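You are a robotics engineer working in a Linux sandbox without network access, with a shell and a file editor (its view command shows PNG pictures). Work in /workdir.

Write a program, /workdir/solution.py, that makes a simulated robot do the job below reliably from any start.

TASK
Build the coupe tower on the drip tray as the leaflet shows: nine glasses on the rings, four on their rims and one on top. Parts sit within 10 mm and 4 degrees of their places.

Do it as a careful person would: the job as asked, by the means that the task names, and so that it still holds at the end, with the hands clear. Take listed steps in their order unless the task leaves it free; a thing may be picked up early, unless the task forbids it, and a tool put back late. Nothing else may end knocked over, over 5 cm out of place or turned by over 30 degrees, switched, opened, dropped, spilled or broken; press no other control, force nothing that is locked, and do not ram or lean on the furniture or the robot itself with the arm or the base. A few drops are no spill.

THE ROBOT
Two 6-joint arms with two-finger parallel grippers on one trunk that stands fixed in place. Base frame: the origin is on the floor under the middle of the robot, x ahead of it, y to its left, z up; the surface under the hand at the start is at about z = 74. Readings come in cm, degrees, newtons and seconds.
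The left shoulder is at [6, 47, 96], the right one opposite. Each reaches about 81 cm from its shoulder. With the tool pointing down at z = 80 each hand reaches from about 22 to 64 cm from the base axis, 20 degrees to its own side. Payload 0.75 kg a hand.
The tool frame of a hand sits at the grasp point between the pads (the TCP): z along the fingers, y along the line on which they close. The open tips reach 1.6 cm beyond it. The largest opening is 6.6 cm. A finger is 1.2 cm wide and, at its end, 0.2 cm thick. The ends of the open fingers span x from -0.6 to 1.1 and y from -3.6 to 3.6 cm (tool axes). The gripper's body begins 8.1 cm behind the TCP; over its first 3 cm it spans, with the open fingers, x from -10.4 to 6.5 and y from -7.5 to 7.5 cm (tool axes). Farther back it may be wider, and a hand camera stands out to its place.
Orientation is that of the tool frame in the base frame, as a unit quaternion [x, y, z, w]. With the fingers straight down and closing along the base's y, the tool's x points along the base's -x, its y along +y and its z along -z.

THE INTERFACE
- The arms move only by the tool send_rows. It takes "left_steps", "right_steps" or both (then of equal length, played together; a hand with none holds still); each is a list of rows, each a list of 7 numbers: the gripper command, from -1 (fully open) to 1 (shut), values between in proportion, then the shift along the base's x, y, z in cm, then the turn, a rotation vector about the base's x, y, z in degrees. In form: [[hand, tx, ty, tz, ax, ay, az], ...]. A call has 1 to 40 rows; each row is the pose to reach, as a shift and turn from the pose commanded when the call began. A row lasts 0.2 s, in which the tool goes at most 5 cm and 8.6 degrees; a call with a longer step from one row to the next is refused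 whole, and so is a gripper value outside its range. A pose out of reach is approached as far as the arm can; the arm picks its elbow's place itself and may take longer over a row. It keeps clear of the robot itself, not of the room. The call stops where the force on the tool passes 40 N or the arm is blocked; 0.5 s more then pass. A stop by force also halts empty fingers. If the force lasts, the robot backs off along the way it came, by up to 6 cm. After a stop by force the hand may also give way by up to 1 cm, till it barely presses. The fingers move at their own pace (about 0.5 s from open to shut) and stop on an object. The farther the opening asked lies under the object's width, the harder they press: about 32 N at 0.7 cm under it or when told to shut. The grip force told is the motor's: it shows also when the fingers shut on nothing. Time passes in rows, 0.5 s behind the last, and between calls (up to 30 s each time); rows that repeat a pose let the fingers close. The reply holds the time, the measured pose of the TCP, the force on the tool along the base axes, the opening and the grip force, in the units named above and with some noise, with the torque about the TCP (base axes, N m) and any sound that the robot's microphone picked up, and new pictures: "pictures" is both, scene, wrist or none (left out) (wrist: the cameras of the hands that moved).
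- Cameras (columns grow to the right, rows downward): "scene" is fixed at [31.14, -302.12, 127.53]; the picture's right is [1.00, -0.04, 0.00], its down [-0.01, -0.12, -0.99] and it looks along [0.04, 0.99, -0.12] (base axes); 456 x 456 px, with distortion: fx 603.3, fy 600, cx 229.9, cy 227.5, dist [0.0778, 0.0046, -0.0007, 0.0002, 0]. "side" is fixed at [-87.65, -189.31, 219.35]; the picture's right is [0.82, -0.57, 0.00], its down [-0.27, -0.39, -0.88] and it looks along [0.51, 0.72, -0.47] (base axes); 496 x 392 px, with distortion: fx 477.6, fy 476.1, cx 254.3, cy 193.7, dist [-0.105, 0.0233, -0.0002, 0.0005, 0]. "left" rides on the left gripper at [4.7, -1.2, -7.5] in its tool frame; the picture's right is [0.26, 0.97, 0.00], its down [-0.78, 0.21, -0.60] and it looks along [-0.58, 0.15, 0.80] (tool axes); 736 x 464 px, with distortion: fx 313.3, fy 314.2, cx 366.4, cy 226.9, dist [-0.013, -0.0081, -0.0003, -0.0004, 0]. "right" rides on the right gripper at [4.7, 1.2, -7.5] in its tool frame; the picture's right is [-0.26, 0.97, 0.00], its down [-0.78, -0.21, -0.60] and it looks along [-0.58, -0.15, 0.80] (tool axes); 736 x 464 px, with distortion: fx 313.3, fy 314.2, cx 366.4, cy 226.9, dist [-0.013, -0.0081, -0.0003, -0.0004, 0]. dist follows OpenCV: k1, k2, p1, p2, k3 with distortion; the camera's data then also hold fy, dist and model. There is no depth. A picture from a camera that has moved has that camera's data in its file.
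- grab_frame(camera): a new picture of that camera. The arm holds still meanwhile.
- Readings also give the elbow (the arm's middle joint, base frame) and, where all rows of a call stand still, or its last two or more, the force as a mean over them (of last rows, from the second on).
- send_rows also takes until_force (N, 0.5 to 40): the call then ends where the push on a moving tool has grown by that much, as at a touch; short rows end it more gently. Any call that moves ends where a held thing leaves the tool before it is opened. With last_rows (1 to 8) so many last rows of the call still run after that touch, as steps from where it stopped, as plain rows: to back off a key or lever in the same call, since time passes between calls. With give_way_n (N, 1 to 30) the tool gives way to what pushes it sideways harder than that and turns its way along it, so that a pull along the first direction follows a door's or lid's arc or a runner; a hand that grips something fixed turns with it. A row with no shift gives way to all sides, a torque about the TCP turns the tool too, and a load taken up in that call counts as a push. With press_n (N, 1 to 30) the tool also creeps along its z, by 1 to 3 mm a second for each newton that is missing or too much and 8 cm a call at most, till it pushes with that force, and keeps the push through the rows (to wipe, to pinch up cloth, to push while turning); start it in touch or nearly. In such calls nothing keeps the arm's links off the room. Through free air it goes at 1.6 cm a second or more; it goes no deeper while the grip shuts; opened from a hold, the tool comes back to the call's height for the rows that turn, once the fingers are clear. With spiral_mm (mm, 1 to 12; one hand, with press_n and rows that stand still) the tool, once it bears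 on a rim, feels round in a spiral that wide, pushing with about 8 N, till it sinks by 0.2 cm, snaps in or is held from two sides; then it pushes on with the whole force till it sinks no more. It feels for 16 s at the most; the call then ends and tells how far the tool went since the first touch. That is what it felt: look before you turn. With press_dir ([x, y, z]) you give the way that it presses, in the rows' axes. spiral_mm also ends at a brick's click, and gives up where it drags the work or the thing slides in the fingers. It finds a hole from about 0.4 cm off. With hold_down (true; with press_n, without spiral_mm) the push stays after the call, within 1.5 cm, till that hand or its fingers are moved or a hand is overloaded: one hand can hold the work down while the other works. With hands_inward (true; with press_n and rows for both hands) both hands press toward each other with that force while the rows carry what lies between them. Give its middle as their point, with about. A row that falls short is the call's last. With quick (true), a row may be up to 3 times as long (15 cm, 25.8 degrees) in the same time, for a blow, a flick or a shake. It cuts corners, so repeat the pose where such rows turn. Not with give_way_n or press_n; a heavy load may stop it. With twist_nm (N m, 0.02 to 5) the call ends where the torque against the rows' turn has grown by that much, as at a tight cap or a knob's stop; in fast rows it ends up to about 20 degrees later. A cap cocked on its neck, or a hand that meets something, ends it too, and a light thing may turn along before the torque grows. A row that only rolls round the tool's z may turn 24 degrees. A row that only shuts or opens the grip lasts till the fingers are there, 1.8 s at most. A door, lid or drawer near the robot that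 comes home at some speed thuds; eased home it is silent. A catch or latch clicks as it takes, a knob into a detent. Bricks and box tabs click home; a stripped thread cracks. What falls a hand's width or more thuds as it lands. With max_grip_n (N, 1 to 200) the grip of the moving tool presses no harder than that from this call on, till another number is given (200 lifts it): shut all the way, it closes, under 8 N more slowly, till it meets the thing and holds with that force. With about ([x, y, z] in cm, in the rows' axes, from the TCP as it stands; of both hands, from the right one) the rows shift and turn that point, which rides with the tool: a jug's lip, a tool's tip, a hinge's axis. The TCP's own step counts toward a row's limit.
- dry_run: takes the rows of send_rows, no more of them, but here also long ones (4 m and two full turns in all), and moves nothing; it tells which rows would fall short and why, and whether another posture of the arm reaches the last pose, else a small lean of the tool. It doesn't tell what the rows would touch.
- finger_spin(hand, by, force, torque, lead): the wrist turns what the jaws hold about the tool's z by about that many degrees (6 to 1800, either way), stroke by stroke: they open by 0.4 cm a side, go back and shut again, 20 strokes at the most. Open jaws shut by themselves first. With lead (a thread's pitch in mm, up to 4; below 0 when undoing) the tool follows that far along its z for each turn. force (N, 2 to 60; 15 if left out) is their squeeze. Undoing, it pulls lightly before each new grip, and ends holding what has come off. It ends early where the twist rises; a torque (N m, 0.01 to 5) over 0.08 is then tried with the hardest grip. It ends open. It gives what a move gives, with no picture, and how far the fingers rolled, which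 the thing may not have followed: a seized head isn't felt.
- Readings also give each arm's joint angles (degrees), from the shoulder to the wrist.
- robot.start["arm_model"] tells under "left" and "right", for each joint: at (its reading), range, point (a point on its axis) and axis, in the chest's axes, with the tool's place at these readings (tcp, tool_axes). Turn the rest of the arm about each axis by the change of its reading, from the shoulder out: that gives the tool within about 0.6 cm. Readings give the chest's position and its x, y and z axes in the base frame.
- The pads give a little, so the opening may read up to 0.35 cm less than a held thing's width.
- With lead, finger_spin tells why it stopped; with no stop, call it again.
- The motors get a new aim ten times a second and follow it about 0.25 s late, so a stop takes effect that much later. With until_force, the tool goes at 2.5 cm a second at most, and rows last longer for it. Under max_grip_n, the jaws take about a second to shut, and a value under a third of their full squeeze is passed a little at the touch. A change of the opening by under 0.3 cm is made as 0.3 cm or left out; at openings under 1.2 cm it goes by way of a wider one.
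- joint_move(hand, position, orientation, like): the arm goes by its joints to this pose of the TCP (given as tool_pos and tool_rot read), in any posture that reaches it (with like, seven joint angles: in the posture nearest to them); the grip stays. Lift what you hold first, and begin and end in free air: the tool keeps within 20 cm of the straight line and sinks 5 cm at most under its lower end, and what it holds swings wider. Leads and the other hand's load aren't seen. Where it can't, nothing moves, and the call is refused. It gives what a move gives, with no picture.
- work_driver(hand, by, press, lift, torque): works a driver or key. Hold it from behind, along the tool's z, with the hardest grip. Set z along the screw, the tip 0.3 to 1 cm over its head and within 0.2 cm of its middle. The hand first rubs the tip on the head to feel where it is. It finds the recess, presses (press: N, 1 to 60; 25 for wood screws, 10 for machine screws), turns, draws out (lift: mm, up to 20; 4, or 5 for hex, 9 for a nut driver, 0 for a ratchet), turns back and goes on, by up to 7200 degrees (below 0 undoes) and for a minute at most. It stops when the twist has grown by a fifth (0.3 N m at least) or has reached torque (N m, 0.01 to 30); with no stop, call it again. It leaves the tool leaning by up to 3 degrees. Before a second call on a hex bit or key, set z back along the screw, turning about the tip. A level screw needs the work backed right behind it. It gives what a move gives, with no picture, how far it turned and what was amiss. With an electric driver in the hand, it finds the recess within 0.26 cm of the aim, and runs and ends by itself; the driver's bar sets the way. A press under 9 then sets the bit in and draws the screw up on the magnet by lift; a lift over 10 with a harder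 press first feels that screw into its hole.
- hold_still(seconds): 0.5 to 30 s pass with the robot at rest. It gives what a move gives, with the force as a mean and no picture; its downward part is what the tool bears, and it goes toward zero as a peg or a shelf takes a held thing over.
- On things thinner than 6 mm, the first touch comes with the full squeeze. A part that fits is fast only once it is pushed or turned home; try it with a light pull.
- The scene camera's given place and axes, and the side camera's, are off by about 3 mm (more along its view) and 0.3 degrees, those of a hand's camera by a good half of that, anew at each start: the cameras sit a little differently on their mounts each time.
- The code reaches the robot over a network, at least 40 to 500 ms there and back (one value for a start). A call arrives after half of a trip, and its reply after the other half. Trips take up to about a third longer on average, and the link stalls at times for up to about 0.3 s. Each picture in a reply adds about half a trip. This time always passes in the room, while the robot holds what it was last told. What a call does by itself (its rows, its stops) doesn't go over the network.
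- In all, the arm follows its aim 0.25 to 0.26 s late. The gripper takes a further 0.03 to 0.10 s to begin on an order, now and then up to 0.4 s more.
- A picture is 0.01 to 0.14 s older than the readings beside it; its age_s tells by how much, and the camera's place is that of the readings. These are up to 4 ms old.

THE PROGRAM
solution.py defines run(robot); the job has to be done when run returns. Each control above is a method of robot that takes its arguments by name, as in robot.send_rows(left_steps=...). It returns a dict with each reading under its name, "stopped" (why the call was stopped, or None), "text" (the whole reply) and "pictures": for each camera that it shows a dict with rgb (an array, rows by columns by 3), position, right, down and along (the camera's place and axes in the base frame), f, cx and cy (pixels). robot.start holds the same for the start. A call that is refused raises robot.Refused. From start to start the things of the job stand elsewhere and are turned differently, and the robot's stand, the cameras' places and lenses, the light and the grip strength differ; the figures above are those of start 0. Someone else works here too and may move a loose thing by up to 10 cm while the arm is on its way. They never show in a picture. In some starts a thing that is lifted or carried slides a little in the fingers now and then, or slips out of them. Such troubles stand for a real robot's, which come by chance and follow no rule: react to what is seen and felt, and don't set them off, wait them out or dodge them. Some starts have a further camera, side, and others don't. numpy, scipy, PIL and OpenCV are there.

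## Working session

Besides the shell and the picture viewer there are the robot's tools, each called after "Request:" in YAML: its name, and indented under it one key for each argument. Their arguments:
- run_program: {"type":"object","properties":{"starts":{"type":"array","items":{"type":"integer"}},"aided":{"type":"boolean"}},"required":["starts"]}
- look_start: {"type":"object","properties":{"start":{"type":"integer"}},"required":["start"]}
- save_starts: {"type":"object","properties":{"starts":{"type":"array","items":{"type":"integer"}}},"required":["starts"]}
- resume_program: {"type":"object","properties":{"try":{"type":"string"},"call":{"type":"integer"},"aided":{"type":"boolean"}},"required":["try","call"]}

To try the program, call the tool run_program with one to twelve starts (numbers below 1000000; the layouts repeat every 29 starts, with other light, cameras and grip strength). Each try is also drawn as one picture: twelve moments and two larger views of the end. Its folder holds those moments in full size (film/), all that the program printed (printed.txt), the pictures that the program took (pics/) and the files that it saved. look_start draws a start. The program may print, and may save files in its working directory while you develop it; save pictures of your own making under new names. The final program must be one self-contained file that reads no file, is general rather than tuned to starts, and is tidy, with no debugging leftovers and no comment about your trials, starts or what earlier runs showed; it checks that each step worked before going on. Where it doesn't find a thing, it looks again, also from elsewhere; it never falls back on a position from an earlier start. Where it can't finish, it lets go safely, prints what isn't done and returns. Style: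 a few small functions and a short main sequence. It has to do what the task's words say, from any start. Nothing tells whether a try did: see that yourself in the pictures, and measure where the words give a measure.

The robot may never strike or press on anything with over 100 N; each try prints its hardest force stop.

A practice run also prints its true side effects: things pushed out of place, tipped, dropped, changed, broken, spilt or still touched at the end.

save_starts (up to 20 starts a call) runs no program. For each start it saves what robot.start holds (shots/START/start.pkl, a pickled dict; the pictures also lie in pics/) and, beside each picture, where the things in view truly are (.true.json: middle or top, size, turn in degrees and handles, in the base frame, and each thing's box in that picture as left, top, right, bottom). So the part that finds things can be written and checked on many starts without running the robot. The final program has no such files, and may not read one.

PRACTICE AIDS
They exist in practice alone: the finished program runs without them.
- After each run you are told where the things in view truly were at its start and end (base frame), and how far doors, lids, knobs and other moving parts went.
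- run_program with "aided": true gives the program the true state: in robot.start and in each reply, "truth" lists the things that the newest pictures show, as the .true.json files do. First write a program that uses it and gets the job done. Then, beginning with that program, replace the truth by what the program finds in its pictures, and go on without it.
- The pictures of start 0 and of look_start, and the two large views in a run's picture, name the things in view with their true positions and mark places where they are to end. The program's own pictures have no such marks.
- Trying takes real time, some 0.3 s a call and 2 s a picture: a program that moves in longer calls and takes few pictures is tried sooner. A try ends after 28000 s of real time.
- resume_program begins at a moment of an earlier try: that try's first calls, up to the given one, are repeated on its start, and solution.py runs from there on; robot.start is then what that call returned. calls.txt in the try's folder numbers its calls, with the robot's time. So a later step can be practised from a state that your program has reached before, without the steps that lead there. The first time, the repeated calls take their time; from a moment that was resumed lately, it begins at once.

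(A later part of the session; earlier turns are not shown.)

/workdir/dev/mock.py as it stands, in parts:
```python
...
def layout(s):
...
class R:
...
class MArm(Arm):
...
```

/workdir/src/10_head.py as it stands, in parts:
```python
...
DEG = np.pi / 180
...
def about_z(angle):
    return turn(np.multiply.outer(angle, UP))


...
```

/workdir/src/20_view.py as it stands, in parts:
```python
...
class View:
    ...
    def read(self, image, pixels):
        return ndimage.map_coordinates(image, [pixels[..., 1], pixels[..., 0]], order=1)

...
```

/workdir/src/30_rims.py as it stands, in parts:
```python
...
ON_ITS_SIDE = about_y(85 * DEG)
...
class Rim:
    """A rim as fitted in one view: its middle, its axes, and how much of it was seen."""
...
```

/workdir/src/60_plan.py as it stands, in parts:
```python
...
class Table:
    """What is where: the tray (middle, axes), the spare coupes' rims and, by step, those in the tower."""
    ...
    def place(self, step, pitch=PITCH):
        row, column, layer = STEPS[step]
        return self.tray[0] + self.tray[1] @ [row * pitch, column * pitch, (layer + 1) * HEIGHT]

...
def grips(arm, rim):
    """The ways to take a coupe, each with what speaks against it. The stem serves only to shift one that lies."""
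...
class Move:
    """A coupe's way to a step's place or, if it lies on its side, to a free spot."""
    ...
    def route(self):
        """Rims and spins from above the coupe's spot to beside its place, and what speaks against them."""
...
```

```bash
cd /workdir; cat dev/harness.py dev/build.sh dev/e8.py; echo ------; cat dev/mock.py; echo ------; cat dev/mock2.py; echo -----; cat dev/lib.py
```

```text
# ---- dev harness
import pickle, time
LOG = []
def note(kind, **k):
    LOG.append(dict(kind=kind, **k))
class Spy:
    def __init__(s, robot):
        s._r = robot; s.start = robot.start; s.Refused = robot.Refused; s.n = 0; s.truth = {}; s.clock = 0
    def __getattr__(s, name):
        f = getattr(s._r, name)
        def call(**k):
            r = f(**k); s.n += 1; s.last = r; s.clock = r.get('clock', s.clock)
            return r
        return call
_look, _follow, _fingers = Arm.look, Arm.follow, Arm.fingers
def _caller():
    import sys
    f = sys._getframe(2); out = []
    while f and len(out) < 3:
        out.append(f.f_code.co_name); f = f.f_back
    return out
def look(s):
    v = _look(s); r = s.robot.last; pic = dict(r['pictures'][s.name])
    pic['rgb'] = cv2.imencode('.png', pic['rgb'])[1]
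    v.index = len(LOG)
    note('look', arm=s.name, n=s.robot.n, pic=pic, q=v.q, camera=(v.position, v.axes), tool=v.tool, width=s.width, truth=r.get('truth'), errors=s.errors.copy(), mount=s.mount, shoulder=s.shoulder, by=_caller(), clock=s.robot.clock)
    return v
def follow(s, path, *a, **k):
    q0 = s.q; play = s.play.copy(); c0 = s.command
    try:
        return _follow(s, path, *a, **k)
    finally:
        note('move', arm=s.name, n=s.robot.n, q0=q0, c0=c0, path=np.array(path), q=s.q, command=s.command, slack=s.slack, play=play, err=s.tool()[0] - s.tool(path[-1])[0], tool=s.tool(), width=s.width, text=s.robot.last['text'], stopped=s.robot.last['stopped'], by=_caller(), clock=s.robot.clock)
def fingers(s, *a, **k):
    try:
        return _fingers(s, *a, **k)
    finally:
        note('fingers', arm=s.name, n=s.robot.n, q=s.q, tool=s.tool(), width=s.width, text=s.robot.last['text'], by=_caller(), clock=s.robot.clock)
Arm.look, Arm.follow, Arm.fingers = look, follow, fingers
_run = run
def run(robot):
    t = time.process_time()
    try:
        _run(Spy(robot))
    finally:
        score(robot)
        note('end', cpu=time.process_time() - t, start={k: v for k, v in robot.start.items() if k != 'pictures'})
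        pickle.dump(LOG, open('log.pkl', 'wb'))
_find_tray, _plan, _measure, _inspect, _survey = find_tray, plan, measure_grip, inspect, survey
def find_tray(*a):
    i = len(LOG); t = _find_tray(*a); note('tray', tray=t)
    if len(LOG) - i > 3: print('tray looks', (len(LOG) - i) // 2)
    return t
def plan(arms, table, step):
    m = _plan(arms, table, step)
    note('plan', step=step, arm=m.arm.name, rim=m.rim, yaw=m.spin[2], spin=m.spin, rights=m.is_rescue, grip=(m.grip.offset, m.grip.axes), cost=m.cost, place=m.place, nudge=m.is_nudge)
    if m.is_rescue: print('shifts' if m.grip.by_stem else 'rights', m.arm.name, m.rim.round(1), (m.spin / DEG).round(), 'lean', round(np.arcsin(-m.grip.axes[0, 2]) / DEG), 'cost', round(m.cost), 'call', m.arm.robot.n)
    if m.is_nudge: print('nudge', step, (m.rim - m.place).round(2))
    return m
def measure_grip(move, is_new=False):
    old = move.grip; i = len(LOG)
    try:
        _measure(move, is_new)
    finally:
        new = move.grip
        note('held', look=i, old=(old.offset, old.axes), grip=(new.offset, new.axes), found=new is not old)
        foot = lambda g: g.axes.T @ (-UP * HEIGHT - g.offset)
        if new is old and not new.by_stem: print('unseen in hand, call', move.arm.robot.n)
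        elif not is_new and length(foot(new) - foot(old)) > 0.3: print('slid', move.arm.robot.n, (foot(new) - foot(old)).round(2))
def inspect(arm, table, last):
    r = _inspect(arm, table, last)
    note('inspect', step=last, ok=r, tower={s: v.__dict__ for s, v in table.tower.items()})
    return r
def survey(arms, table, **k):
    i = len(LOG)
    try:
        return _survey(arms, table, **k)
    finally:
        note('survey', spare=[r.__dict__ for r in table.spare]); print('survey', sum(l['kind'] == 'look' for l in LOG[i:]), 'views', len(table.spare), 'spare', *[('lying', r.middle.round(1).tolist(), round(float(r.traced), 2)) for r in table.spare if r.lies])

def score(robot):
    T = robot.grab_frame(camera='scene').get('truth')
    if not T: return
    trays = [t for l in LOG if l['kind'] == 'look' and l['truth'] for t in l['truth'] if t['name'] == 'drip tray']
    C = [t for t in T if t['name'] == 'coupe']; note('final', truth=T)
    if not trays or not C: return
    c = np.array(trays[-1]['centre'][:2] + [74.45]); R = about_z((trays[-1]['yaw'] + 90) * DEG)
    P = np.array([c + R @ [r * 7.7, k * 7.7, l * 8.9 + 4.45] for r, k, l in STEPS])
    e = length(P[:, None] - np.array([t['centre'] for t in C])).min(1)
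    print('SCORE', len(C), 'worst', e.max().round(2), 'tilt', max(t['tilt'] for t in C), 'tray', trays[-1]['centre'])
#!/bin/bash
cd /workdir; cat src/*.py dev/harness.py > solution.py; python3 -c "import ast;ast.parse(open('solution.py').read())"; wc -l solution.py

def _run(robot):
    arms, table = [Arm(robot, 'left'), Arm(robot, 'right')], Table()
    prepare(arms, table); survey(arms, table)
    for step in range(13):
        for attempt in range(4):
            if table.sits_well(step, strictly=False): break
            fill(arms, table, step, attempt)
    rng = np.random.default_rng(int(abs(table.spare[0].middle[0]) * 1000))
    def truth(tag):
        T = [t for t in robot.grab_frame(camera='scene')['truth'] if t['name'] == 'coupe' and t['centre'][2] < 78.7]
        print('  ', tag, [(t['centre'], t['tilt']) for t in T])
    for k in range(6):
        if not table.spare: break
        if not table.spare[0].lies:
            move = plan(arms, table, 13); arm = move.arm
            try:
                pick_up(move)
                arm.line(*move.grip.pose(move.rim + UP * 3, move.spin)); measure_grip(move, True)
                spot = table.tray[0] + [rng.uniform(-8, 6), arm.side * rng.uniform(26, 36), HEIGHT + 3]
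                for _ in range(50):
                    h = rng.uniform(0, 2 * np.pi); spin = move.spin + np.array([np.cos(h), np.sin(h), 0]) * 32 * DEG
                    if joint_margin(arm.joints(*move.grip.pose(spot, spin))) > 8 * DEG and hand_at(*move.grip.pose(spot, spin))[:, 2].min() > 82: break
                arm.line(*move.grip.pose(spot, move.spin)); arm.line(*move.grip.pose(spot, spin))
                arm.fingers(4.0)
            except Trouble as t: print(t)
            let_go(arm); park(arm); table.spare = []
            truth('dropped'); survey(arms, table)
        if table.spare and table.spare[0].lies:
            try: move = plan(arms, table, 13)
            except Trouble as t: print(t); break
            ok = bring(move); park(move.arm); truth(f'righted {ok} width {[l for l in LOG if l["kind"] == "fingers" and l["by"][0] == "pick_up"][-1]["width"]}')
            table.spare = []; survey(arms, table)
    try: build(arms, table)
    except Trouble as t: print('Not done', t)
------
# kinematic dry run of the planner and all motions on the 29 layouts, with true obstacles
import json,glob,sys,time,pickle
src=''.join(open(f).read() for f in sorted(glob.glob('/workdir/src/*.py')))
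exec(compile(src,'src','exec'))
np.set_printoptions(precision=1,suppress=True,linewidth=220)
def note(*a,**k): pass
def layout(s):
    T={}
    for f in glob.glob(f'/workdir/shots/{s}/pics/*.true.json'):
        for t in json.load(open(f))['things']: T[(t['name'],tuple(t['centre']))]=t
    T=list(T.values())
    tr=[t for t in T if t['name']=='drip tray']; tray=np.array((tr[0]['centre'][:2] if tr else [48.5,7])+[MAT_Z])
    lf=[t for t in T if t['name'].startswith('tower')]
    lf=(np.array(lf[0]['centre']),(lf[0]['yaw']+90)*DEG) if lf else (np.array([tray[0]+27,tray[1],87.3]),0)
    return tray,lf,[np.array(t['centre'][:2]+[82.9]) for t in T if t['name']=='coupe'],pickle.load(open(f'/workdir/shots/{s}/start.pkl','rb'))
def leaf_gap(P,lf):
    l=(P-[*lf[0][:2],74])@about_z(lf[1]); x,y,z=l.T
    def seg(a,b):
        a,b=np.array(a),np.array(b); p=np.c_[x,z]; t=np.clip((p-a)@(b-a)/((b-a)@(b-a)),0,1); return length(p-a-t[:,None]*(b-a))
    d=np.minimum(seg((-9.65,0),(LT,26.5)),seg((9.65,0),(LT,26.5)))
    d[(z<26.5)&(x>-9.65+(LT+9.65)*z/26.5)&(x<9.65+(LT-9.65)*z/26.5)]=0
    return np.hypot(d,np.maximum(abs(y)-21,0)).min()
LT=2.0
def cyl_gap(P,rims):
    if not len(rims): return 99
    a=P[:,None]-np.array(rims); r=length(a[...,:2]); z=a[...,2]
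    return np.hypot(np.maximum(r-3.7,0),np.maximum(z,0)).min()
class R:
    Refused=Exception
class MArm(Arm):
    def resync(s): pass
    def settle(s,*a): pass
    def fingers(s,o):
        s.opening=o; s.width=max(o,.35); W=s.W; p,a=s.tool()
        if o==0:
            i=int(length(np.array(W['g'])-p).argmin()); g=W['g'].pop(i); W['held']=(a.T@(g-p),a.T)
        elif W['held'] is not None:
            W['g'].append(p+a@W['held'][0]); W['held']=None
    def follow(s,path,pace=3):
        W=s.W; by=sys._getframe(1); by=by.f_back if by.f_code.co_name in('line',) else by; name=by.f_code.co_name
        if name in('look_at','park'): name+='<'+by.f_back.f_code.co_name
        for old,new in zip([s.q,*path],path):
            n=row_count(old,new,2.0); W['rows']+=row_count(old,new,pace)
            for q in np.linspace(old,new,n+1)[1:]:
                p,a=s.tool(q); H=HAND_POINTS.copy(); f=H[:,2]>-6.7; H[f,1]+=np.sign(H[f,1])*(s.opening-PINCH_OPENING)/2
                wr=p-a[:,2]*20; el=s.shoulder+(about_z(q[0])@about_y(q[1]))[:,2]*UPPER_ARM
                P=np.vstack([p+H@a.T,np.linspace(wr,el,8)-UP*4])
                G=W['g']; near=[g for g in G if not(name in('pick_up','let_go','put_down') and length(np.cross(g-p,a[:,2]))<4.6 and (g-p)@a[:,2]>-1.5)]
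                def rec(k,v):
                    if v<W['min'].get(k,(99,))[0]: W['min'][k]=(round(float(v),1),name,len([g for g in G if abs(g[:2]-W['tray'][:2]).max()<10]))
                rec('tip',cyl_gap(P[:len(H)][f],near)); rec('body',cyl_gap(np.vstack([P[:len(H)][~f],P[len(H):]]),G)); rec('leaf',leaf_gap(P,W['lf'])); rec('trunk',-(TRUNK_CORNER-s.shoulder-hand_at(*forward(q))).min(-1).max()); rec('joint',joint_margin(q)/DEG if name not in('rise','park<run') or W['n'] else 99)
                if W['held'] is not None:
                    g=p+a@W['held'][0]; Q=np.vstack([g+circle(16)*3.7,g+circle(16)*3-UP*8.9]); rec('gleaf',leaf_gap(Q,W['lf']))
                    if length(g-W['place'])>3.2: rec('glass',cyl_gap(Q,G))
        s.q=path[-1]
    def look(s):
        v=R(); v.tool=s.tool(); v.index=0; v.arm=s; return v
def best_rim(view,middle,axes=np.eye(3),*a,**k): return Rim(middle,axes,1,1)
fit_rim=best_rim
def search_rims(view,z,*a): return [Rim(g,np.eye(3),1,1) for g in view.arm.W['g'] if abs(g[2]-z)<1]
def search_lying(*a): return []
def calibrate_mock(arm,tray):
    for height, swing, roll, lean in [(32, 0, 0, 10), (28, 20, 50, 15), (23, -15, 95, 25), (32, 10, 130, 10), (23, 25, 80, 35), (25, -25, 20, 30),(23, 10, -40, 10), (34, -20, -90, 25), (24, 15, -100, 30), (26, 0, -80, 10)]:
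        arm.follow([posture_to_see(arm, tray[0], height, swing * DEG, roll * DEG, lean * DEG)], 4.0)
def sim(s,verbose=False):
    tray,lf,G,st=layout(s); r=R(); r.start=st
    W=dict(g=list(G),held=None,lf=lf,min={},rows=0,tray=tray,n=0)
    arms=[MArm(r,n) for n in('left','right')]
    for a in arms: a.W=W; p,ax=a.tool(); a.line(np.maximum(p,[-999,-999,102]),ax); park(a)
    W['n']=1
    t=Table(); t.tray=(tray,np.eye(3))
    for a in arms: calibrate_mock(a,t.tray); park(a)
    survey(arms,t); out=[]; t0=time.time()
    for step in range(len(G)):
        m=plan(arms,t,step); W['place']=m.place
        lean=np.arcsin(-m.grip.axes[0,2])/DEG; out.append(f"{m.arm.name[0]}{lean:.0f}:{m.cost:.0f}+{m.route()[2]:.0f}")
        pick_up(m); lower(m,m.place,carry(m)); let_go(m.arm)
        t.spare=[g for g in t.spare if length(g.middle-m.rim)>4]; t.tower[step]=Rim(m.place,np.eye(3),1,1)
        look_at(m.arm,m.place,22); park(m.arm)
    print(s,len(G),W['rows'],round(time.time()-t0),' '.join(out)); print('   ',W['min'],flush=True)
if __name__=='__main__':
    for s in map(int,sys.argv[1:]):
        try: sim(s)
        except Trouble as e: print(s,'TROUBLE',e)
------
# feasibility and clearances of righting a lying coupe when the tower has 13
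import sys; args=sys.argv[1:]; sys.argv=['x']
exec(open('mock.py').read().split("if __name__")[0])
GL=np.vstack([circle(16)*3.7,circle(16)*3-UP*8.9])
class LArm(MArm):
    def fingers(s,o):
        s.opening=o; s.width=max(o,.35); W=s.W; p,a=s.tool()
        if o==0: W['held']=(a.T@(W['rim'].middle-p),a.T@W['rim'].axes)
        elif W['held'] is not None: W['g'].append(p+a@W['held'][0]); W['held']=None
    def follow(s,path,pace=3):
        W=s.W; by=sys._getframe(1); by=by.f_back if by.f_code.co_name in('line',) else by; name=by.f_code.co_name
        def rec(k,v):
            if v<W['min'].get(k,(99,))[0]: W['min'][k]=(round(float(v),1),name)
        for old,new in zip([s.q,*path],path):
            for q in np.linspace(old,new,row_count(old,new,2.0)+1)[1:]:
                p,a=s.tool(q); H=hand_at(p,a); wr=p-a[:,2]*20; el=s.shoulder+(about_z(q[0])@about_y(q[1]))[:,2]*UPPER_ARM
                P=np.vstack([H,np.linspace(wr,el,8)-UP*4]); G=W['g'] if name!='let_go' else W['g'][:13]
                rec('hand',cyl_gap(P,G)); rec('leaf',leaf_gap(P,W['lf'])); rec('floor',(P[:,2]-74-12*(P[:,1]<tray[1]-51.5)).min()); rec('joint',joint_margin(q)/DEG)
                rec('trunk',-(TRUNK_CORNER-s.shoulder-hand_at(*forward(q))).min(-1).max())
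                if W['held'] is not None:
                    Q=p+a@W['held'][0]+GL@(a@W['held'][1]).T; rec('gleaf',leaf_gap(Q,W['lf'])); rec('glass',cyl_gap(Q,G) if Q[:,2].min()>77 else 9)
        s.q=path[-1]
rng=np.random.default_rng(int(args[0])); bad=stems=0; N=int(args[1])
for k in range(N):
    s=int(rng.integers(29)); tray,lf,G,st=layout(s); r=R(); r.start=st
    if s==22: continue
    t=Table(); t.tray=(tray,np.eye(3)); t.tower={i:Rim(t.place(i),np.eye(3),1,1) for i in range(13)}
    while True:
        c=G[rng.integers(len(G))]+[*rng.normal(0,4,2),0]; h=rng.uniform(0,360); ax=about_z(h*DEG)@ON_ITS_SIDE
        rim=Rim(np.array([*c[:2],77.7])+4.4*ax[:,2]*[1,1,0],ax,1,1); Q=rim.middle+GL@ax.T
        if np.abs(Q-tray)[:,:2].max(1).min()>12.5 and leaf_gap(Q,lf)>0 and Q[:,0].min()>17: break
    t.spare=[rim]; W=dict(g=[x.middle for x in t.tower.values()],held=None,lf=lf,min={},rim=rim)
    arms=[LArm(r,n) for n in('left','right')]
    for a in arms: a.W=W; park(a)
    W['min']={}
    head=f"{s} {rim.middle[:2]} rel {(rim.middle-tray)[:2]} h {h:.0f}"
    try:
        for _ in range(4):
            m=plan(arms,t,13); pick_up(m); lower(m,m.place,carry(m)); let_go(m.arm); park(m.arm)
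            if not m.grip.by_stem: break
            head+=f' STEM {m.arm.name[0]} {m.cost:.0f}+{m.route()[2]:.0f}'; W['g'].pop(); W['rim']=Rim(m.place,ax,1,1); t.spare=[W['rim']]; stems+=1
    except Trouble: bad+=1; print(head,'NO PLAN'); continue
    flag={k:v for k,v in W['min'].items() if v[0]<dict(hand=2,leaf=2,floor=1,joint=3,trunk=1,gleaf=1,glass=1)[k]}
    if flag or m.cost+m.route()[2]>14 or head.count('STEM')>1: print(head,m.arm.name[0],'lean %.0f cost %.0f+%.0f'%(np.arcsin(-m.grip.axes[0,2])/DEG,m.cost,m.route()[2]),flag or '')
print('no plan',bad,'stems',stems,'of',N)
-----
import sys,glob,pickle; sys.path.insert(0,'/workdir/dev')
src=''.join(open(f).read() for f in sorted(glob.glob('/workdir/src/*.py')))
exec(compile(src,'src','exec'))
from cam import show
np.set_printoptions(precision=2,suppress=True,linewidth=220)
def runs(n,start='*'):
    return sorted(glob.glob(f'/workdir/runs/{n:03d}_start{start}'))
def loadrun(d):
    L=pickle.load(open(d+'/log.pkl','rb')); return L
def rgb_of(l): return cv2.imdecode(l['pic']['rgb'],-1)
def view_of(l):
    pic=dict(l['pic']); pic['rgb']=rgb_of(l)
    v=View(pic,l['q'],l['camera'],l['tool'],l['width']); v.rgb=pic['rgb']; return v
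def to_world(L):
    tr=[l for l in L if l['kind']=='tray'][0]['tray']
    t=[t for l in L if l['kind']=='look' and l['truth'] for t in l['truth'] if t['name']=='drip tray']
    if t: c=np.array(t[0]['centre'][:2]+[MAT_Z])
    else: c=np.array([min((38.5,43.5,48.5,53.5),key=lambda x:abs(x-tr[0][0])),min((-3,2,7),key=lambda y:abs(y-tr[0][1])),MAT_Z])
    return lambda p: tr[0]+tr[1]@(np.array(p)-c)
def draw_rim(im,v,middle,axes,col,k=1):
    P=v.pixels(middle+(circle(40)*BAND_RADIUS-UP*BAND_DROP)@axes.T)
    for p in P:
        if abs(p).max()<3000: cv2.circle(im,tuple(((p*k+(k-1)/2)*16).astype(int)),16,col,-1,cv2.LINE_AA,4)
def draw_mask(im,v):
    cs,_=cv2.findContours((v.free<.5).astype(np.uint8),cv2.RETR_LIST,cv2.CHAIN_APPROX_NONE); cv2.drawContours(im,cs,-1,(0,255,255),1)
```

View /workdir/start0/pics/000_side.png

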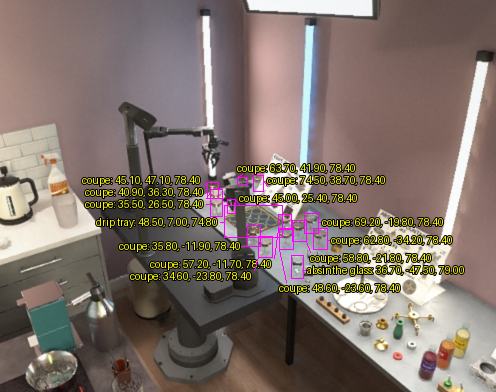

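```bash
cd /workdir/dev; time (seq 0 28 | xargs -P 2 -n 1 python3 mock.py > /tmp/mock_all.txt 2>&1); cut -c1-330 /tmp/mock_all.txt
```

```text
1 14 1396 3 l0:0+0 l0:0+0 r0:0+0 r0:0+0 l0:0+0 r0:0+0 r0:0+0 l-12:2+0 r0:0+0 l0:0+0 r0:0+0 l0:0+0 r0:0+0 l0:0+1
    {'tip': (2.0, 'lower', 4), 'body': (5.6, 'pick_up', 7), 'leaf': (8.4, 'pick_up', 8), 'trunk': (2.9, 'pick_up', 2), 'joint': (10.3, 'look_at<survey', 0), 'gleaf': (4.3, 'lower', 2), 'glass': (2.1, 'carry', 1)}
0 14 1486 5 l0:0+1 l0:0+0 r-22:1+1 r-30:12+2 l0:0+0 r0:0+0 r0:0+1 l0:1+0 r0:1+0 l0:0+0 r-30:1+2 l-37:15+3 r0:0+1 l0:0+1
    {'tip': (1.5, 'pick_up', 3), 'body': (2.9, 'pick_up', 3), 'leaf': (3.4, 'pick_up', 3), 'trunk': (6.7, 'pick_up', 5), 'joint': (8.3, 'carry', 11), 'gleaf': (2.3, 'carry', 3), 'glass': (2.1, 'carry', 1)}
2 14 1407 3 r0:0+0 l0:0+0 r0:0+0 l0:0+0 l0:0+0 r-44:5+3 l0:0+0 l0:0+0 r0:0+0 l0:1+0 r0:0+0 l0:0+0 r0:0+0 r0:0+0
    {'tip': (1.8, 'lower', 2), 'body': (5.6, 'pick_up', 5), 'leaf': (8.5, 'pick_up', 5), 'trunk': (3.1, 'pick_up', 2), 'joint': (11.9, 'look_at<sim', 10), 'gleaf': (4.8, 'carry', 1), 'glass': (2.1, 'carry', 1)}
3 14 1455 3 r0:0+0 l0:0+0 r0:0+0 l0:0+0 l0:0+0 r0:0+0 l0:0+0 l-12:3+0 r0:7+1 l0:0+0 r0:0+0 l0:0+0 r0:0+0 r0:0+0
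    {'tip': (1.8, 'lower', 2), 'body': (5.6, 'pick_up', 7), 'leaf': (7.8, 'pick_up', 8), 'trunk': (2.8, 'lower', 7), 'joint': (6.9, 'pick_up', 8), 'gleaf': (5.6, 'carry', 5), 'glass': (2.1, 'carry', 1)}
4 14 1457 3 l0:0+0 l0:0+0 r0:0+0 r0:0+0 l0:0+0 r0:0+0 r0:1+0 l0:2+0 r-12:2+0 l0:0+0 r0:0+0 l0:0+0 r0:0+0 l0:0+1
    {'tip': (1.9, 'lower', 8), 'body': (5.6, 'pick_up', 8), 'leaf': (6.9, 'pick_up', 7), 'trunk': (2.9, 'pick_up', 4), 'joint': (10.5, 'look_at<survey', 0), 'gleaf': (3.4, 'carry', 7), 'glass': (2.1, 'carry', 1)}
5 14 1431 4 l0:0+0 l0:0+0 r0:0+0 r0:0+0 l0:0+0 r0:0+0 r0:0+0 l12:9+1 r0:1+0 l0:0+0 r0:0+0 l0:0+0 r0:0+0 l0:0+0
    {'tip': (1.8, 'lower', 4), 'body': (5.5, 'pick_up', 7), 'leaf': (4.0, 'pick_up', 7), 'trunk': (3.0, 'pick_up', 9), 'joint': (6.6, 'pick_up', 7), 'gleaf': (2.9, 'carry', 7), 'glass': (2.1, 'carry', 1)}
7 14 1382 3 l0:0+0 l0:0+0 r0:0+0 r0:0+0 l0:0+0 r0:0+0 r0:0+0 l-12:3+0 r-12:3+0 l0:0+0 r0:0+0 l0:0+0 r0:0+0 l0:0+0
    {'tip': (1.7, 'pick_up', 8), 'body': (6.3, 'pick_up', 3), 'leaf': (7.2, 'pick_up', 7), 'trunk': (2.8, 'lower', 7), 'joint': (10.3, 'look_at<sim', 14), 'gleaf': (4.0, 'carry', 3), 'glass': (2.1, 'carry', 1)}
6 14 1437 5 l0:0+1 l0:0+0 r-37:10+2 r-22:1+2 l0:0+0 r0:0+0 r0:0+1 l0:0+0 r0:0+0 l0:0+0 r-30:1+2 l0:0+0 r0:0+1 l-51:14+6
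    {'tip': (1.8, 'lower', 7), 'body': (3.2, 'lower', 2), 'leaf': (5.6, 'pick_up', 13), 'trunk': (5.4, 'pick_up', 3), 'joint': (5.9, 'carry', 13), 'gleaf': (5.4, 'lower', 2), 'glass': (2.1, 'carry', 1)}
9 14 1423 3 r0:0+0 l0:0+0 r0:0+0 l0:0+0 l0:0+0 r0:0+0 l0:0+0 l-12:2+0 r0:0+0 l0:0+0 r-12:3+0 l0:0+0 r0:0+0 r0:0+0
    {'tip': (1.8, 'lower', 2), 'body': (5.3, 'pick_up', 10), 'leaf': (7.1, 'pick_up', 10), 'trunk': (2.8, 'lower', 7), 'joint': (10.8, 'look_at<sim', 10), 'gleaf': (4.7, 'lower', 2), 'glass': (2.1, 'carry', 1)}
8 14 1434 3 l0:0+0 l0:0+0 r0:0+0 r-12:2+0 l0:0+0 r0:0+0 r0:0+0 l0:2+0 r0:0+0 l0:0+0 r0:0+0 l0:0+0 r0:0+0 l0:0+1
    {'tip': (2.0, 'lower', 7), 'body': (5.6, 'pick_up', 3), 'leaf': (9.7, 'pick_up', 4), 'trunk': (3.1, 'pick_up', 1), 'joint': (9.4, 'pick_up', 7), 'gleaf': (5.8, 'carry', 4), 'glass': (2.1, 'carry', 1)}
10 14 1416 3 r0:0+0 l0:0+0 r0:0+0 l0:0+0 l0:0+0 r-12:2+0 l0:0+0 l0:0+0 r0:0+0 l0:2+0 r0:0+0 l0:0+0 r0:0+0 r0:0+0
    {'tip': (1.8, 'lower', 2), 'body': (6.1, 'pick_up', 3), 'leaf': (7.9, 'pick_up', 5), 'trunk': (3.1, 'pick_up', 0), 'joint': (10.7, 'look_at<sim', 10), 'gleaf': (4.8, 'carry', 5), 'glass': (2.1, 'carry', 1)}
11 14 1450 4 l0:0+0 l0:0+0 r0:0+0 r0:0+0 l-12:5+0 r0:0+0 r0:0+0 l-44:9+3 r0:0+0 l0:0+0 r0:1+0 l0:0+0 r0:0+0 l0:0+1
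    {'tip': (1.7, 'lower', 4), 'body': (2.9, 'pick_up', 7), 'leaf': (6.1, 'pick_up', 7), 'trunk': (3.1, 'pick_up', 0), 'joint': (10.5, 'pick_up', 7), 'gleaf': (4.5, 'carry', 7), 'glass': (2.1, 'carry', 1)}
12 14 1455 4 l0:0+0 l0:0+0 r-12:6+1 r0:0+0 l12:10+1 r0:0+0 r0:0+0 l0:0+0 r0:0+0 l0:0+0 r0:0+0 l0:0+0 r0:0+0 l0:0+1
    {'tip': (2.0, 'lower', 7), 'body': (5.5, 'pick_up', 4), 'leaf': (5.7, 'pick_up', 4), 'trunk': (2.9, 'pick_up', 5), 'joint': (7.6, 'carry', 4), 'gleaf': (4.3, 'lower', 2), 'glass': (2.1, 'carry', 1)}
13 14 1451 3 l-12:3+1 l0:0+0 r0:0+0 r0:0+0 l0:0+0 r0:2+0 r0:0+0 l0:0+0 r0:0+0 l0:0+0 r0:0+0 l0:0+0 r0:0+0 l0:0+1
    {'tip': (2.0, 'lower', 7), 'body': (5.9, 'pick_up', 0), 'leaf': (7.6, 'pick_up', 0), 'trunk': (3.0, 'pick_up', 2), 'joint': (10.8, 'look_at<survey', 0), 'gleaf': (4.6, 'carry', 5), 'glass': (2.1, 'carry', 1)}
14 14 1360 3 l0:0+0 l0:0+0 r0:0+0 r0:0+0 l0:0+0 r0:0+0 r0:0+0 l0:0+0 r0:0+0 l0:0+0 r0:1+0 l-12:2+0 r0:0+0 l0:0+0
    {'tip': (1.8, 'lower', 4), 'body': (6.1, 'pick_up', 11), 'leaf': (8.1, 'pick_up', 11), 'trunk': (3.1, 'pick_up', 4), 'joint': (10.6, 'look_at<sim', 14), 'gleaf': (4.4, 'carry', 2), 'glass': (2.1, 'carry', 1)}
15 14 1426 3 r0:0+0 l0:0+0 r0:0+0 l0:0+0 l0:0+0 r0:0+0 l-12:3+0 l0:0+0 r0:0+0 l0:0+0 r-12:2+0 l0:0+0 r0:0+0 r0:0+0
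    {'tip': (1.8, 'lower', 2), 'body': (5.6, 'pick_up', 10), 'leaf': (9.1, 'pick_up', 4), 'trunk': (2.8, 'lower', 6), 'joint': (10.9, 'look_at<sim', 10), 'gleaf': (5.0, 'carry', 4), 'glass': (2.1, 'carry', 1)}
16 14 1437 3 r0:0+0 l0:0+0 r0:0+0 l0:0+0 l-12:3+0 r0:1+0 l0:0+0 l0:0+0 r0:0+0 l0:0+0 r0:0+0 l0:0+0 r0:1+0 r0:0+0
    {'tip': (1.3, 'pick_up', 5), 'body': (6.2, 'pick_up', 5), 'leaf': (10.9, 'pick_up', 4), 'trunk': (3.1, 'pick_up', 2), 'joint': (10.5, 'look_at<sim', 10), 'gleaf': (5.6, 'carry', 5), 'glass': (2.1, 'carry', 1)}
17 14 1394 3 l0:0+0 l0:0+0 r0:0+0 r0:0+0 l0:0+0 r0:0+0 r-12:4+0 l0:0+0 r0:0+0 l-12:2+0 r0:0+0 l0:0+0 r0:0+0 l0:0+0
    {'tip': (1.8, 'lower', 4), 'body': (5.6, 'pick_up', 9), 'leaf': (6.6, 'pick_up', 6), 'trunk': (2.8, 'lower', 6), 'joint': (10.4, 'look_at<sim', 14), 'gleaf': (4.5, 'carry', 6), 'glass': (2.1, 'carry', 1)}
18 14 1433 3 r0:0+0 l0:0+0 r0:0+0 l0:0+0 l0:0+0 r0:0+0 l-12:2+0 l0:0+0 r0:0+0 l0:0+0 r-12:2+0 l0:0+0 r0:0+0 r0:0+0
    {'tip': (1.8, 'lower', 2), 'body': (5.3, 'pick_up', 10), 'leaf': (6.1, 'pick_up', 10), 'trunk': (2.8, 'lower', 6), 'joint': (10.8, 'look_at<sim', 10), 'gleaf': (3.8, 'carry', 10), 'glass': (2.1, 'carry', 1)}
19 14 1441 4 l0:2+1 l0:0+0 r-22:1+1 r-22:1+2 l0:0+0 r0:0+0 r0:0+1 l0:0+0 r0:0+0 l0:0+0 r-30:1+2 l0:0+0 r0:0+1 l0:0+1
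    {'tip': (1.8, 'lower', 7), 'body': (4.3, 'pick_up', 2), 'leaf': (9.9, 'pick_up', 0), 'trunk': (8.5, 'calibrate_mock', 0), 'joint': (8.7, 'lower', 3), 'gleaf': (5.8, 'carry', 0), 'glass': (2.1, 'carry', 1)}
20 14 1379 3 r0:0+0 l0:0+0 r0:0+0 l0:0+0 l0:0+0 r0:0+0 l0:0+0 l0:0+0 r0:0+0 l-12:2+0 r-12:3+0 l0:0+0 r0:0+0 r0:0+0
    {'tip': (1.8, 'lower', 2), 'body': (6.1, 'pick_up', 4), 'leaf': (7.9, 'pick_up', 8), 'trunk': (3.1, 'pick_up', 1), 'joint': (11.1, 'look_at<sim', 10), 'gleaf': (3.3, 'carry', 0), 'glass': (2.1, 'carry', 1)}
21 14 1409 3 l0:0+0 l0:0+0 r0:0+0 r0:0+0 l0:0+0 r0:0+0 r-12:4+0 l0:0+0 r0:0+0 l-12:3+0 r0:0+0 l0:1+0 r0:0+0 l0:0+0
    {'tip': (1.8, 'lower', 4), 'body': (5.2, 'pick_up', 9), 'leaf': (5.5, 'pick_up', 9), 'trunk': (2.8, 'lower', 6), 'joint': (10.3, 'look_at<sim', 14), 'gleaf': (3.3, 'carry', 9), 'glass': (2.1, 'carry', 1)}
22 14 1411 4 l-44:5+3 l-12:1+1 r-22:1+3 r-22:1+1 l0:0+0 r0:0+0 r0:0+0 l0:0+0 r0:0+0 l-22:1+1 r-30:2+2 l0:0+0 r0:0+1 l-30:2+2
    {'tip': (1.9, 'lower', 7), 'body': (3.1, 'pick_up', 0), 'leaf': (3.5, 'pick_up', 0), 'trunk': (9.6, 'pick_up', 5), 'joint': (7.7, 'lower', 2), 'gleaf': (0.0, 'carry', 0), 'glass': (1.9, 'carry', 4)}
23 14 1466 3 l0:0+0 l0:8+0 r0:0+0 r0:0+0 l0:0+0 r0:0+0 r-12:2+0 l0:1+0 r0:0+0 l0:0+0 r0:0+0 l0:1+0 r0:0+0 l0:0+1
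    {'tip': (1.5, 'pick_up', 1), 'body': (6.2, 'pick_up', 1), 'leaf': (6.4, 'pick_up', 1), 'trunk': (2.6, 'pick_up', 3), 'joint': (10.3, 'carry', 1), 'gleaf': (5.1, 'carry', 1), 'glass': (1.9, 'carry', 2)}
24 14 1400 3 r0:0+0 l0:0+0 r0:0+0 l0:0+0 l0:0+0 r0:0+0 l0:0+0 l0:0+0 r-12:2+0 l0:0+0 r0:0+0 l0:6+0 r0:0+0 r-12:2+0
    {'tip': (1.8, 'lower', 2), 'body': (6.2, 'pick_up', 1), 'leaf': (5.4, 'pick_up', 8), 'trunk': (2.8, 'lower', 8), 'joint': (11.2, 'look_at<sim', 10), 'gleaf': (2.6, 'carry', 8), 'glass': (2.1, 'carry', 1)}
25 14 1417 3 l0:0+0 l0:0+0 r0:0+0 r0:0+0 l0:0+0 r0:0+0 r0:0+0 l0:0+0 r0:0+0 l-12:2+0 r0:1+1 l0:0+0 r0:0+0 l0:0+0
    {'tip': (2.0, 'lower', 4), 'body': (5.1, 'pick_up', 9), 'leaf': (8.6, 'pick_up', 9), 'trunk': (2.8, 'pick_up', 1), 'joint': (5.2, 'sim', 0), 'gleaf': (5.7, 'lower', 1), 'glass': (2.1, 'carry', 1)}
26 14 1457 3 l0:0+0 l0:0+0 r0:0+0 r0:0+0 l0:8+0 r0:0+0 r0:0+0 l0:0+0 r0:0+0 l0:0+0 r0:0+0 l0:1+0 r0:0+0 l0:0+1
    {'tip': (1.8, 'pick_up', 6), 'body': (6.1, 'pick_up', 3), 'leaf': (11.1, 'pick_up', 4), 'trunk': (3.1, 'pick_up', 5), 'joint': (10.9, 'look_at<survey', 0), 'gleaf': (5.0, 'carry', 3), 'glass': (2.0, 'carry', 1)}
27 14 1448 3 r0:0+0 l0:0+0 r0:0+0 l0:0+0 l0:0+0 r0:0+0 l0:0+0 l0:1+0 r0:0+0 l0:2+0 r0:0+0 l0:0+0 r-12:3+0 r0:0+0
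    {'tip': (1.8, 'lower', 2), 'body': (6.0, 'pick_up', 5), 'leaf': (9.0, 'pick_up', 5), 'trunk': (3.1, 'pick_up', 1), 'joint': (11.5, 'look_at<sim', 10), 'gleaf': (3.6, 'carry', 5), 'glass': (2.1, 'carry', 1)}
28 14 1435 4 l0:0+0 l0:0+0 r0:0+0 r0:0+0 l0:0+0 r0:0+0 r-37:6+3 l0:0+0 r0:0+0 l0:2+0 r0:0+0 l0:0+0 r0:0+0 l0:0+1
    {'tip': (2.0, 'lower', 7), 'body': (5.8, 'pick_up', 6), 'leaf': (8.1, 'pick_up', 6), 'trunk': (3.0, 'pick_up', 2), 'joint': (7.4, 'carry', 6), 'gleaf': (4.2, 'carry', 6), 'glass': (2.1, 'carry', 1)}
real	1m0.835s
user	1m46.367s
sys	0m7.367s
```

```bash
cd /workdir/dev; cp -r ../src /tmp/src_016; cat > t27.py <<'E'
import sys; sys.argv=['x']
exec(open('mock.py').read().split("if __name__")[0])
for s in (0,3,22):
    tray,lf,G,st=layout(s); r=R(); r.start=st
    t=Table(); t.tray=(tray,np.eye(3)); t.tower={i:Rim(t.place(i),np.eye(3),1,1) for i in range(13)}
    arms=[MArm(r,n) for n in('left','right')]
    print('tray',tray)
    for arm in arms:
      for x in (34,38,44,50):
        out=[]
        for h in range(0,360,30):
            rim=Rim(np.array([x,tray[1]+29*arm.side,77.7]),about_z(h*arm.side*DEG)@ON_ITS_SIDE,1,1); t.spare=[rim]
            best=min((c+m.cost+m.route()[2],np.arcsin(-g.axes[0,2])/DEG) for c,g in grips(arm,rim) if not g.by_stem for m in [Move(arm,t,13,rim,g)])
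            out.append('%3.0f/%3.0f'%(min(best[0],999),best[1]))
        print(arm.name[0],x,'  '.join(out))
E
python3 t27.py
```

```text
tray [48.5  7.  74.5]
l 34  15/-58   12/-44   10/-44   11/ 44   11/ 44   14/ 44   13/ 51   11/ 44   11/-44   10/-44   15/-58   16/-58
l 38  16/-58   13/-51   10/-44   11/ 44   11/ 44   12/ 44   11/ 44   11/ 44   11/-44   10/-44   19/-58   17/-58
l 44  25/-58   13/-44   10/-44   11/ 44   11/ 44   11/ 44   11/ 44   11/ 44   11/-44   15/-58   22/-58   22/-58
l 50 999/-58   16/-51   11/-44   11/ 44   11/ 44   11/ 44   11/ 44   11/ 44   11/-44   15/-58  999/-58  999/-58
r 34  15/-58   10/-44   11/-44   10/ 44   11/ 44   16/ 51   16/ 58   16/ 58   13/-51   13/-51   20/-58   21/-58
r 38  19/-44   11/-44   11/-44   10/ 44   11/ 44   12/ 44   11/ 44   13/-44   11/-44   15/-51   26/-58  999/-58
r 44 999/-51   11/-44   11/-44   11/ 44   11/ 44   11/ 44   11/ 44   15/-44   11/-44   15/-58  999/-58  999/-58
r 50 999/-58   16/ 51   11/ 44   11/ 44   11/ 44   12/ 44   11/ 44   16/ 58   11/-44   23/ 58  999/ 58  999/-58
tray [38.5 -3.  74.5]
l 34  16/-58   11/-44   11/-44   11/ 44   11/ 44   16/ 51   14/ 51   19/ 44   13/-51   15/-58   20/-58   19/-58
l 38  22/-58   14/ 44   11/-44   11/ 44   11/ 44   15/ 51   11/ 44   14/-44   11/-44   15/-58   22/-58   23/-58
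l 44  40/ 58   21/ 51   11/ 44   11/ 44   11/ 44   12/ 44   11/ 44   16/-44   11/-44   15/-58   21/-58   35/-58
l 50  58/-58   42/ 51   19/ 51   11/ 44   11/ 44   12/ 44   11/ 44   17/-44   11/-44   15/-58   20/-58  999/ 58
r 34  15/-58   11/-44   10/-44   11/ 44   11/ 44   16/ 51   14/ 51   13/ 44   11/-44   15/-58   17/-58   16/-58
r 38  21/-58   14/-51   11/-44   11/ 44   11/ 44   12/ 44   11/ 44   13/ 44   11/-44   15/-58   20/-58   19/-58
r 44  40/ 58   21/-58   11/ 44   11/ 44   11/ 44   12/ 44   11/ 44   12/ 44   11/-44   15/-58   20/-58   28/-58
r 50  57/-58   41/ 58   20/ 51   11/ 44   11/ 44   12/ 44   11/ 44   14/ 44   11/-44   15/-58   20/-58   58/ 58
tray [53.5  2.  74.5]
l 34  15/-58   11/-44   10/-44   11/ 44   11/ 44   15/ 51   13/ 51   14/ 44   12/-44   11/-44   15/-58   17/-58
l 38  17/-58   12/-51   10/-44   11/ 44   11/ 44   13/ 44   11/ 44   14/ 44   11/-44   11/-44   16/-58   19/-58
l 44  24/-58   15/-51   10/-44   11/ 44   10/ 44   12/ 44   11/ 44   14/ 44   11/-44   11/-44  999/-58  999/-58
l 50 999/-58   16/-44   10/-44   11/ 44   10/ 44   11/ 44   11/ 44   15/ 44   11/-44   15/-58  999/-58  999/-58
r 34  16/-58   10/-44   11/-44   10/ 44   11/ 44   15/ 51   13/ 51   18/ 44   13/-51   12/-51   17/-58   18/-58
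r 38  18/-58   12/-51   11/-44   10/ 44   11/ 44   13/ 51   10/ 44   14/-44   11/-44   12/-44   17/-58   22/-58
r 44 999/-51   15/ 51   10/-44   11/ 44   10/ 44   12/ 44   10/ 44   18/-44   11/-44   11/-44  999/-58  999/-58
r 50 999/-58   12/-44   10/-44   11/ 44   10/ 44   11/ 44   11/ 44   21/ 44   11/-44   15/-58  999/-58  999/-58
```

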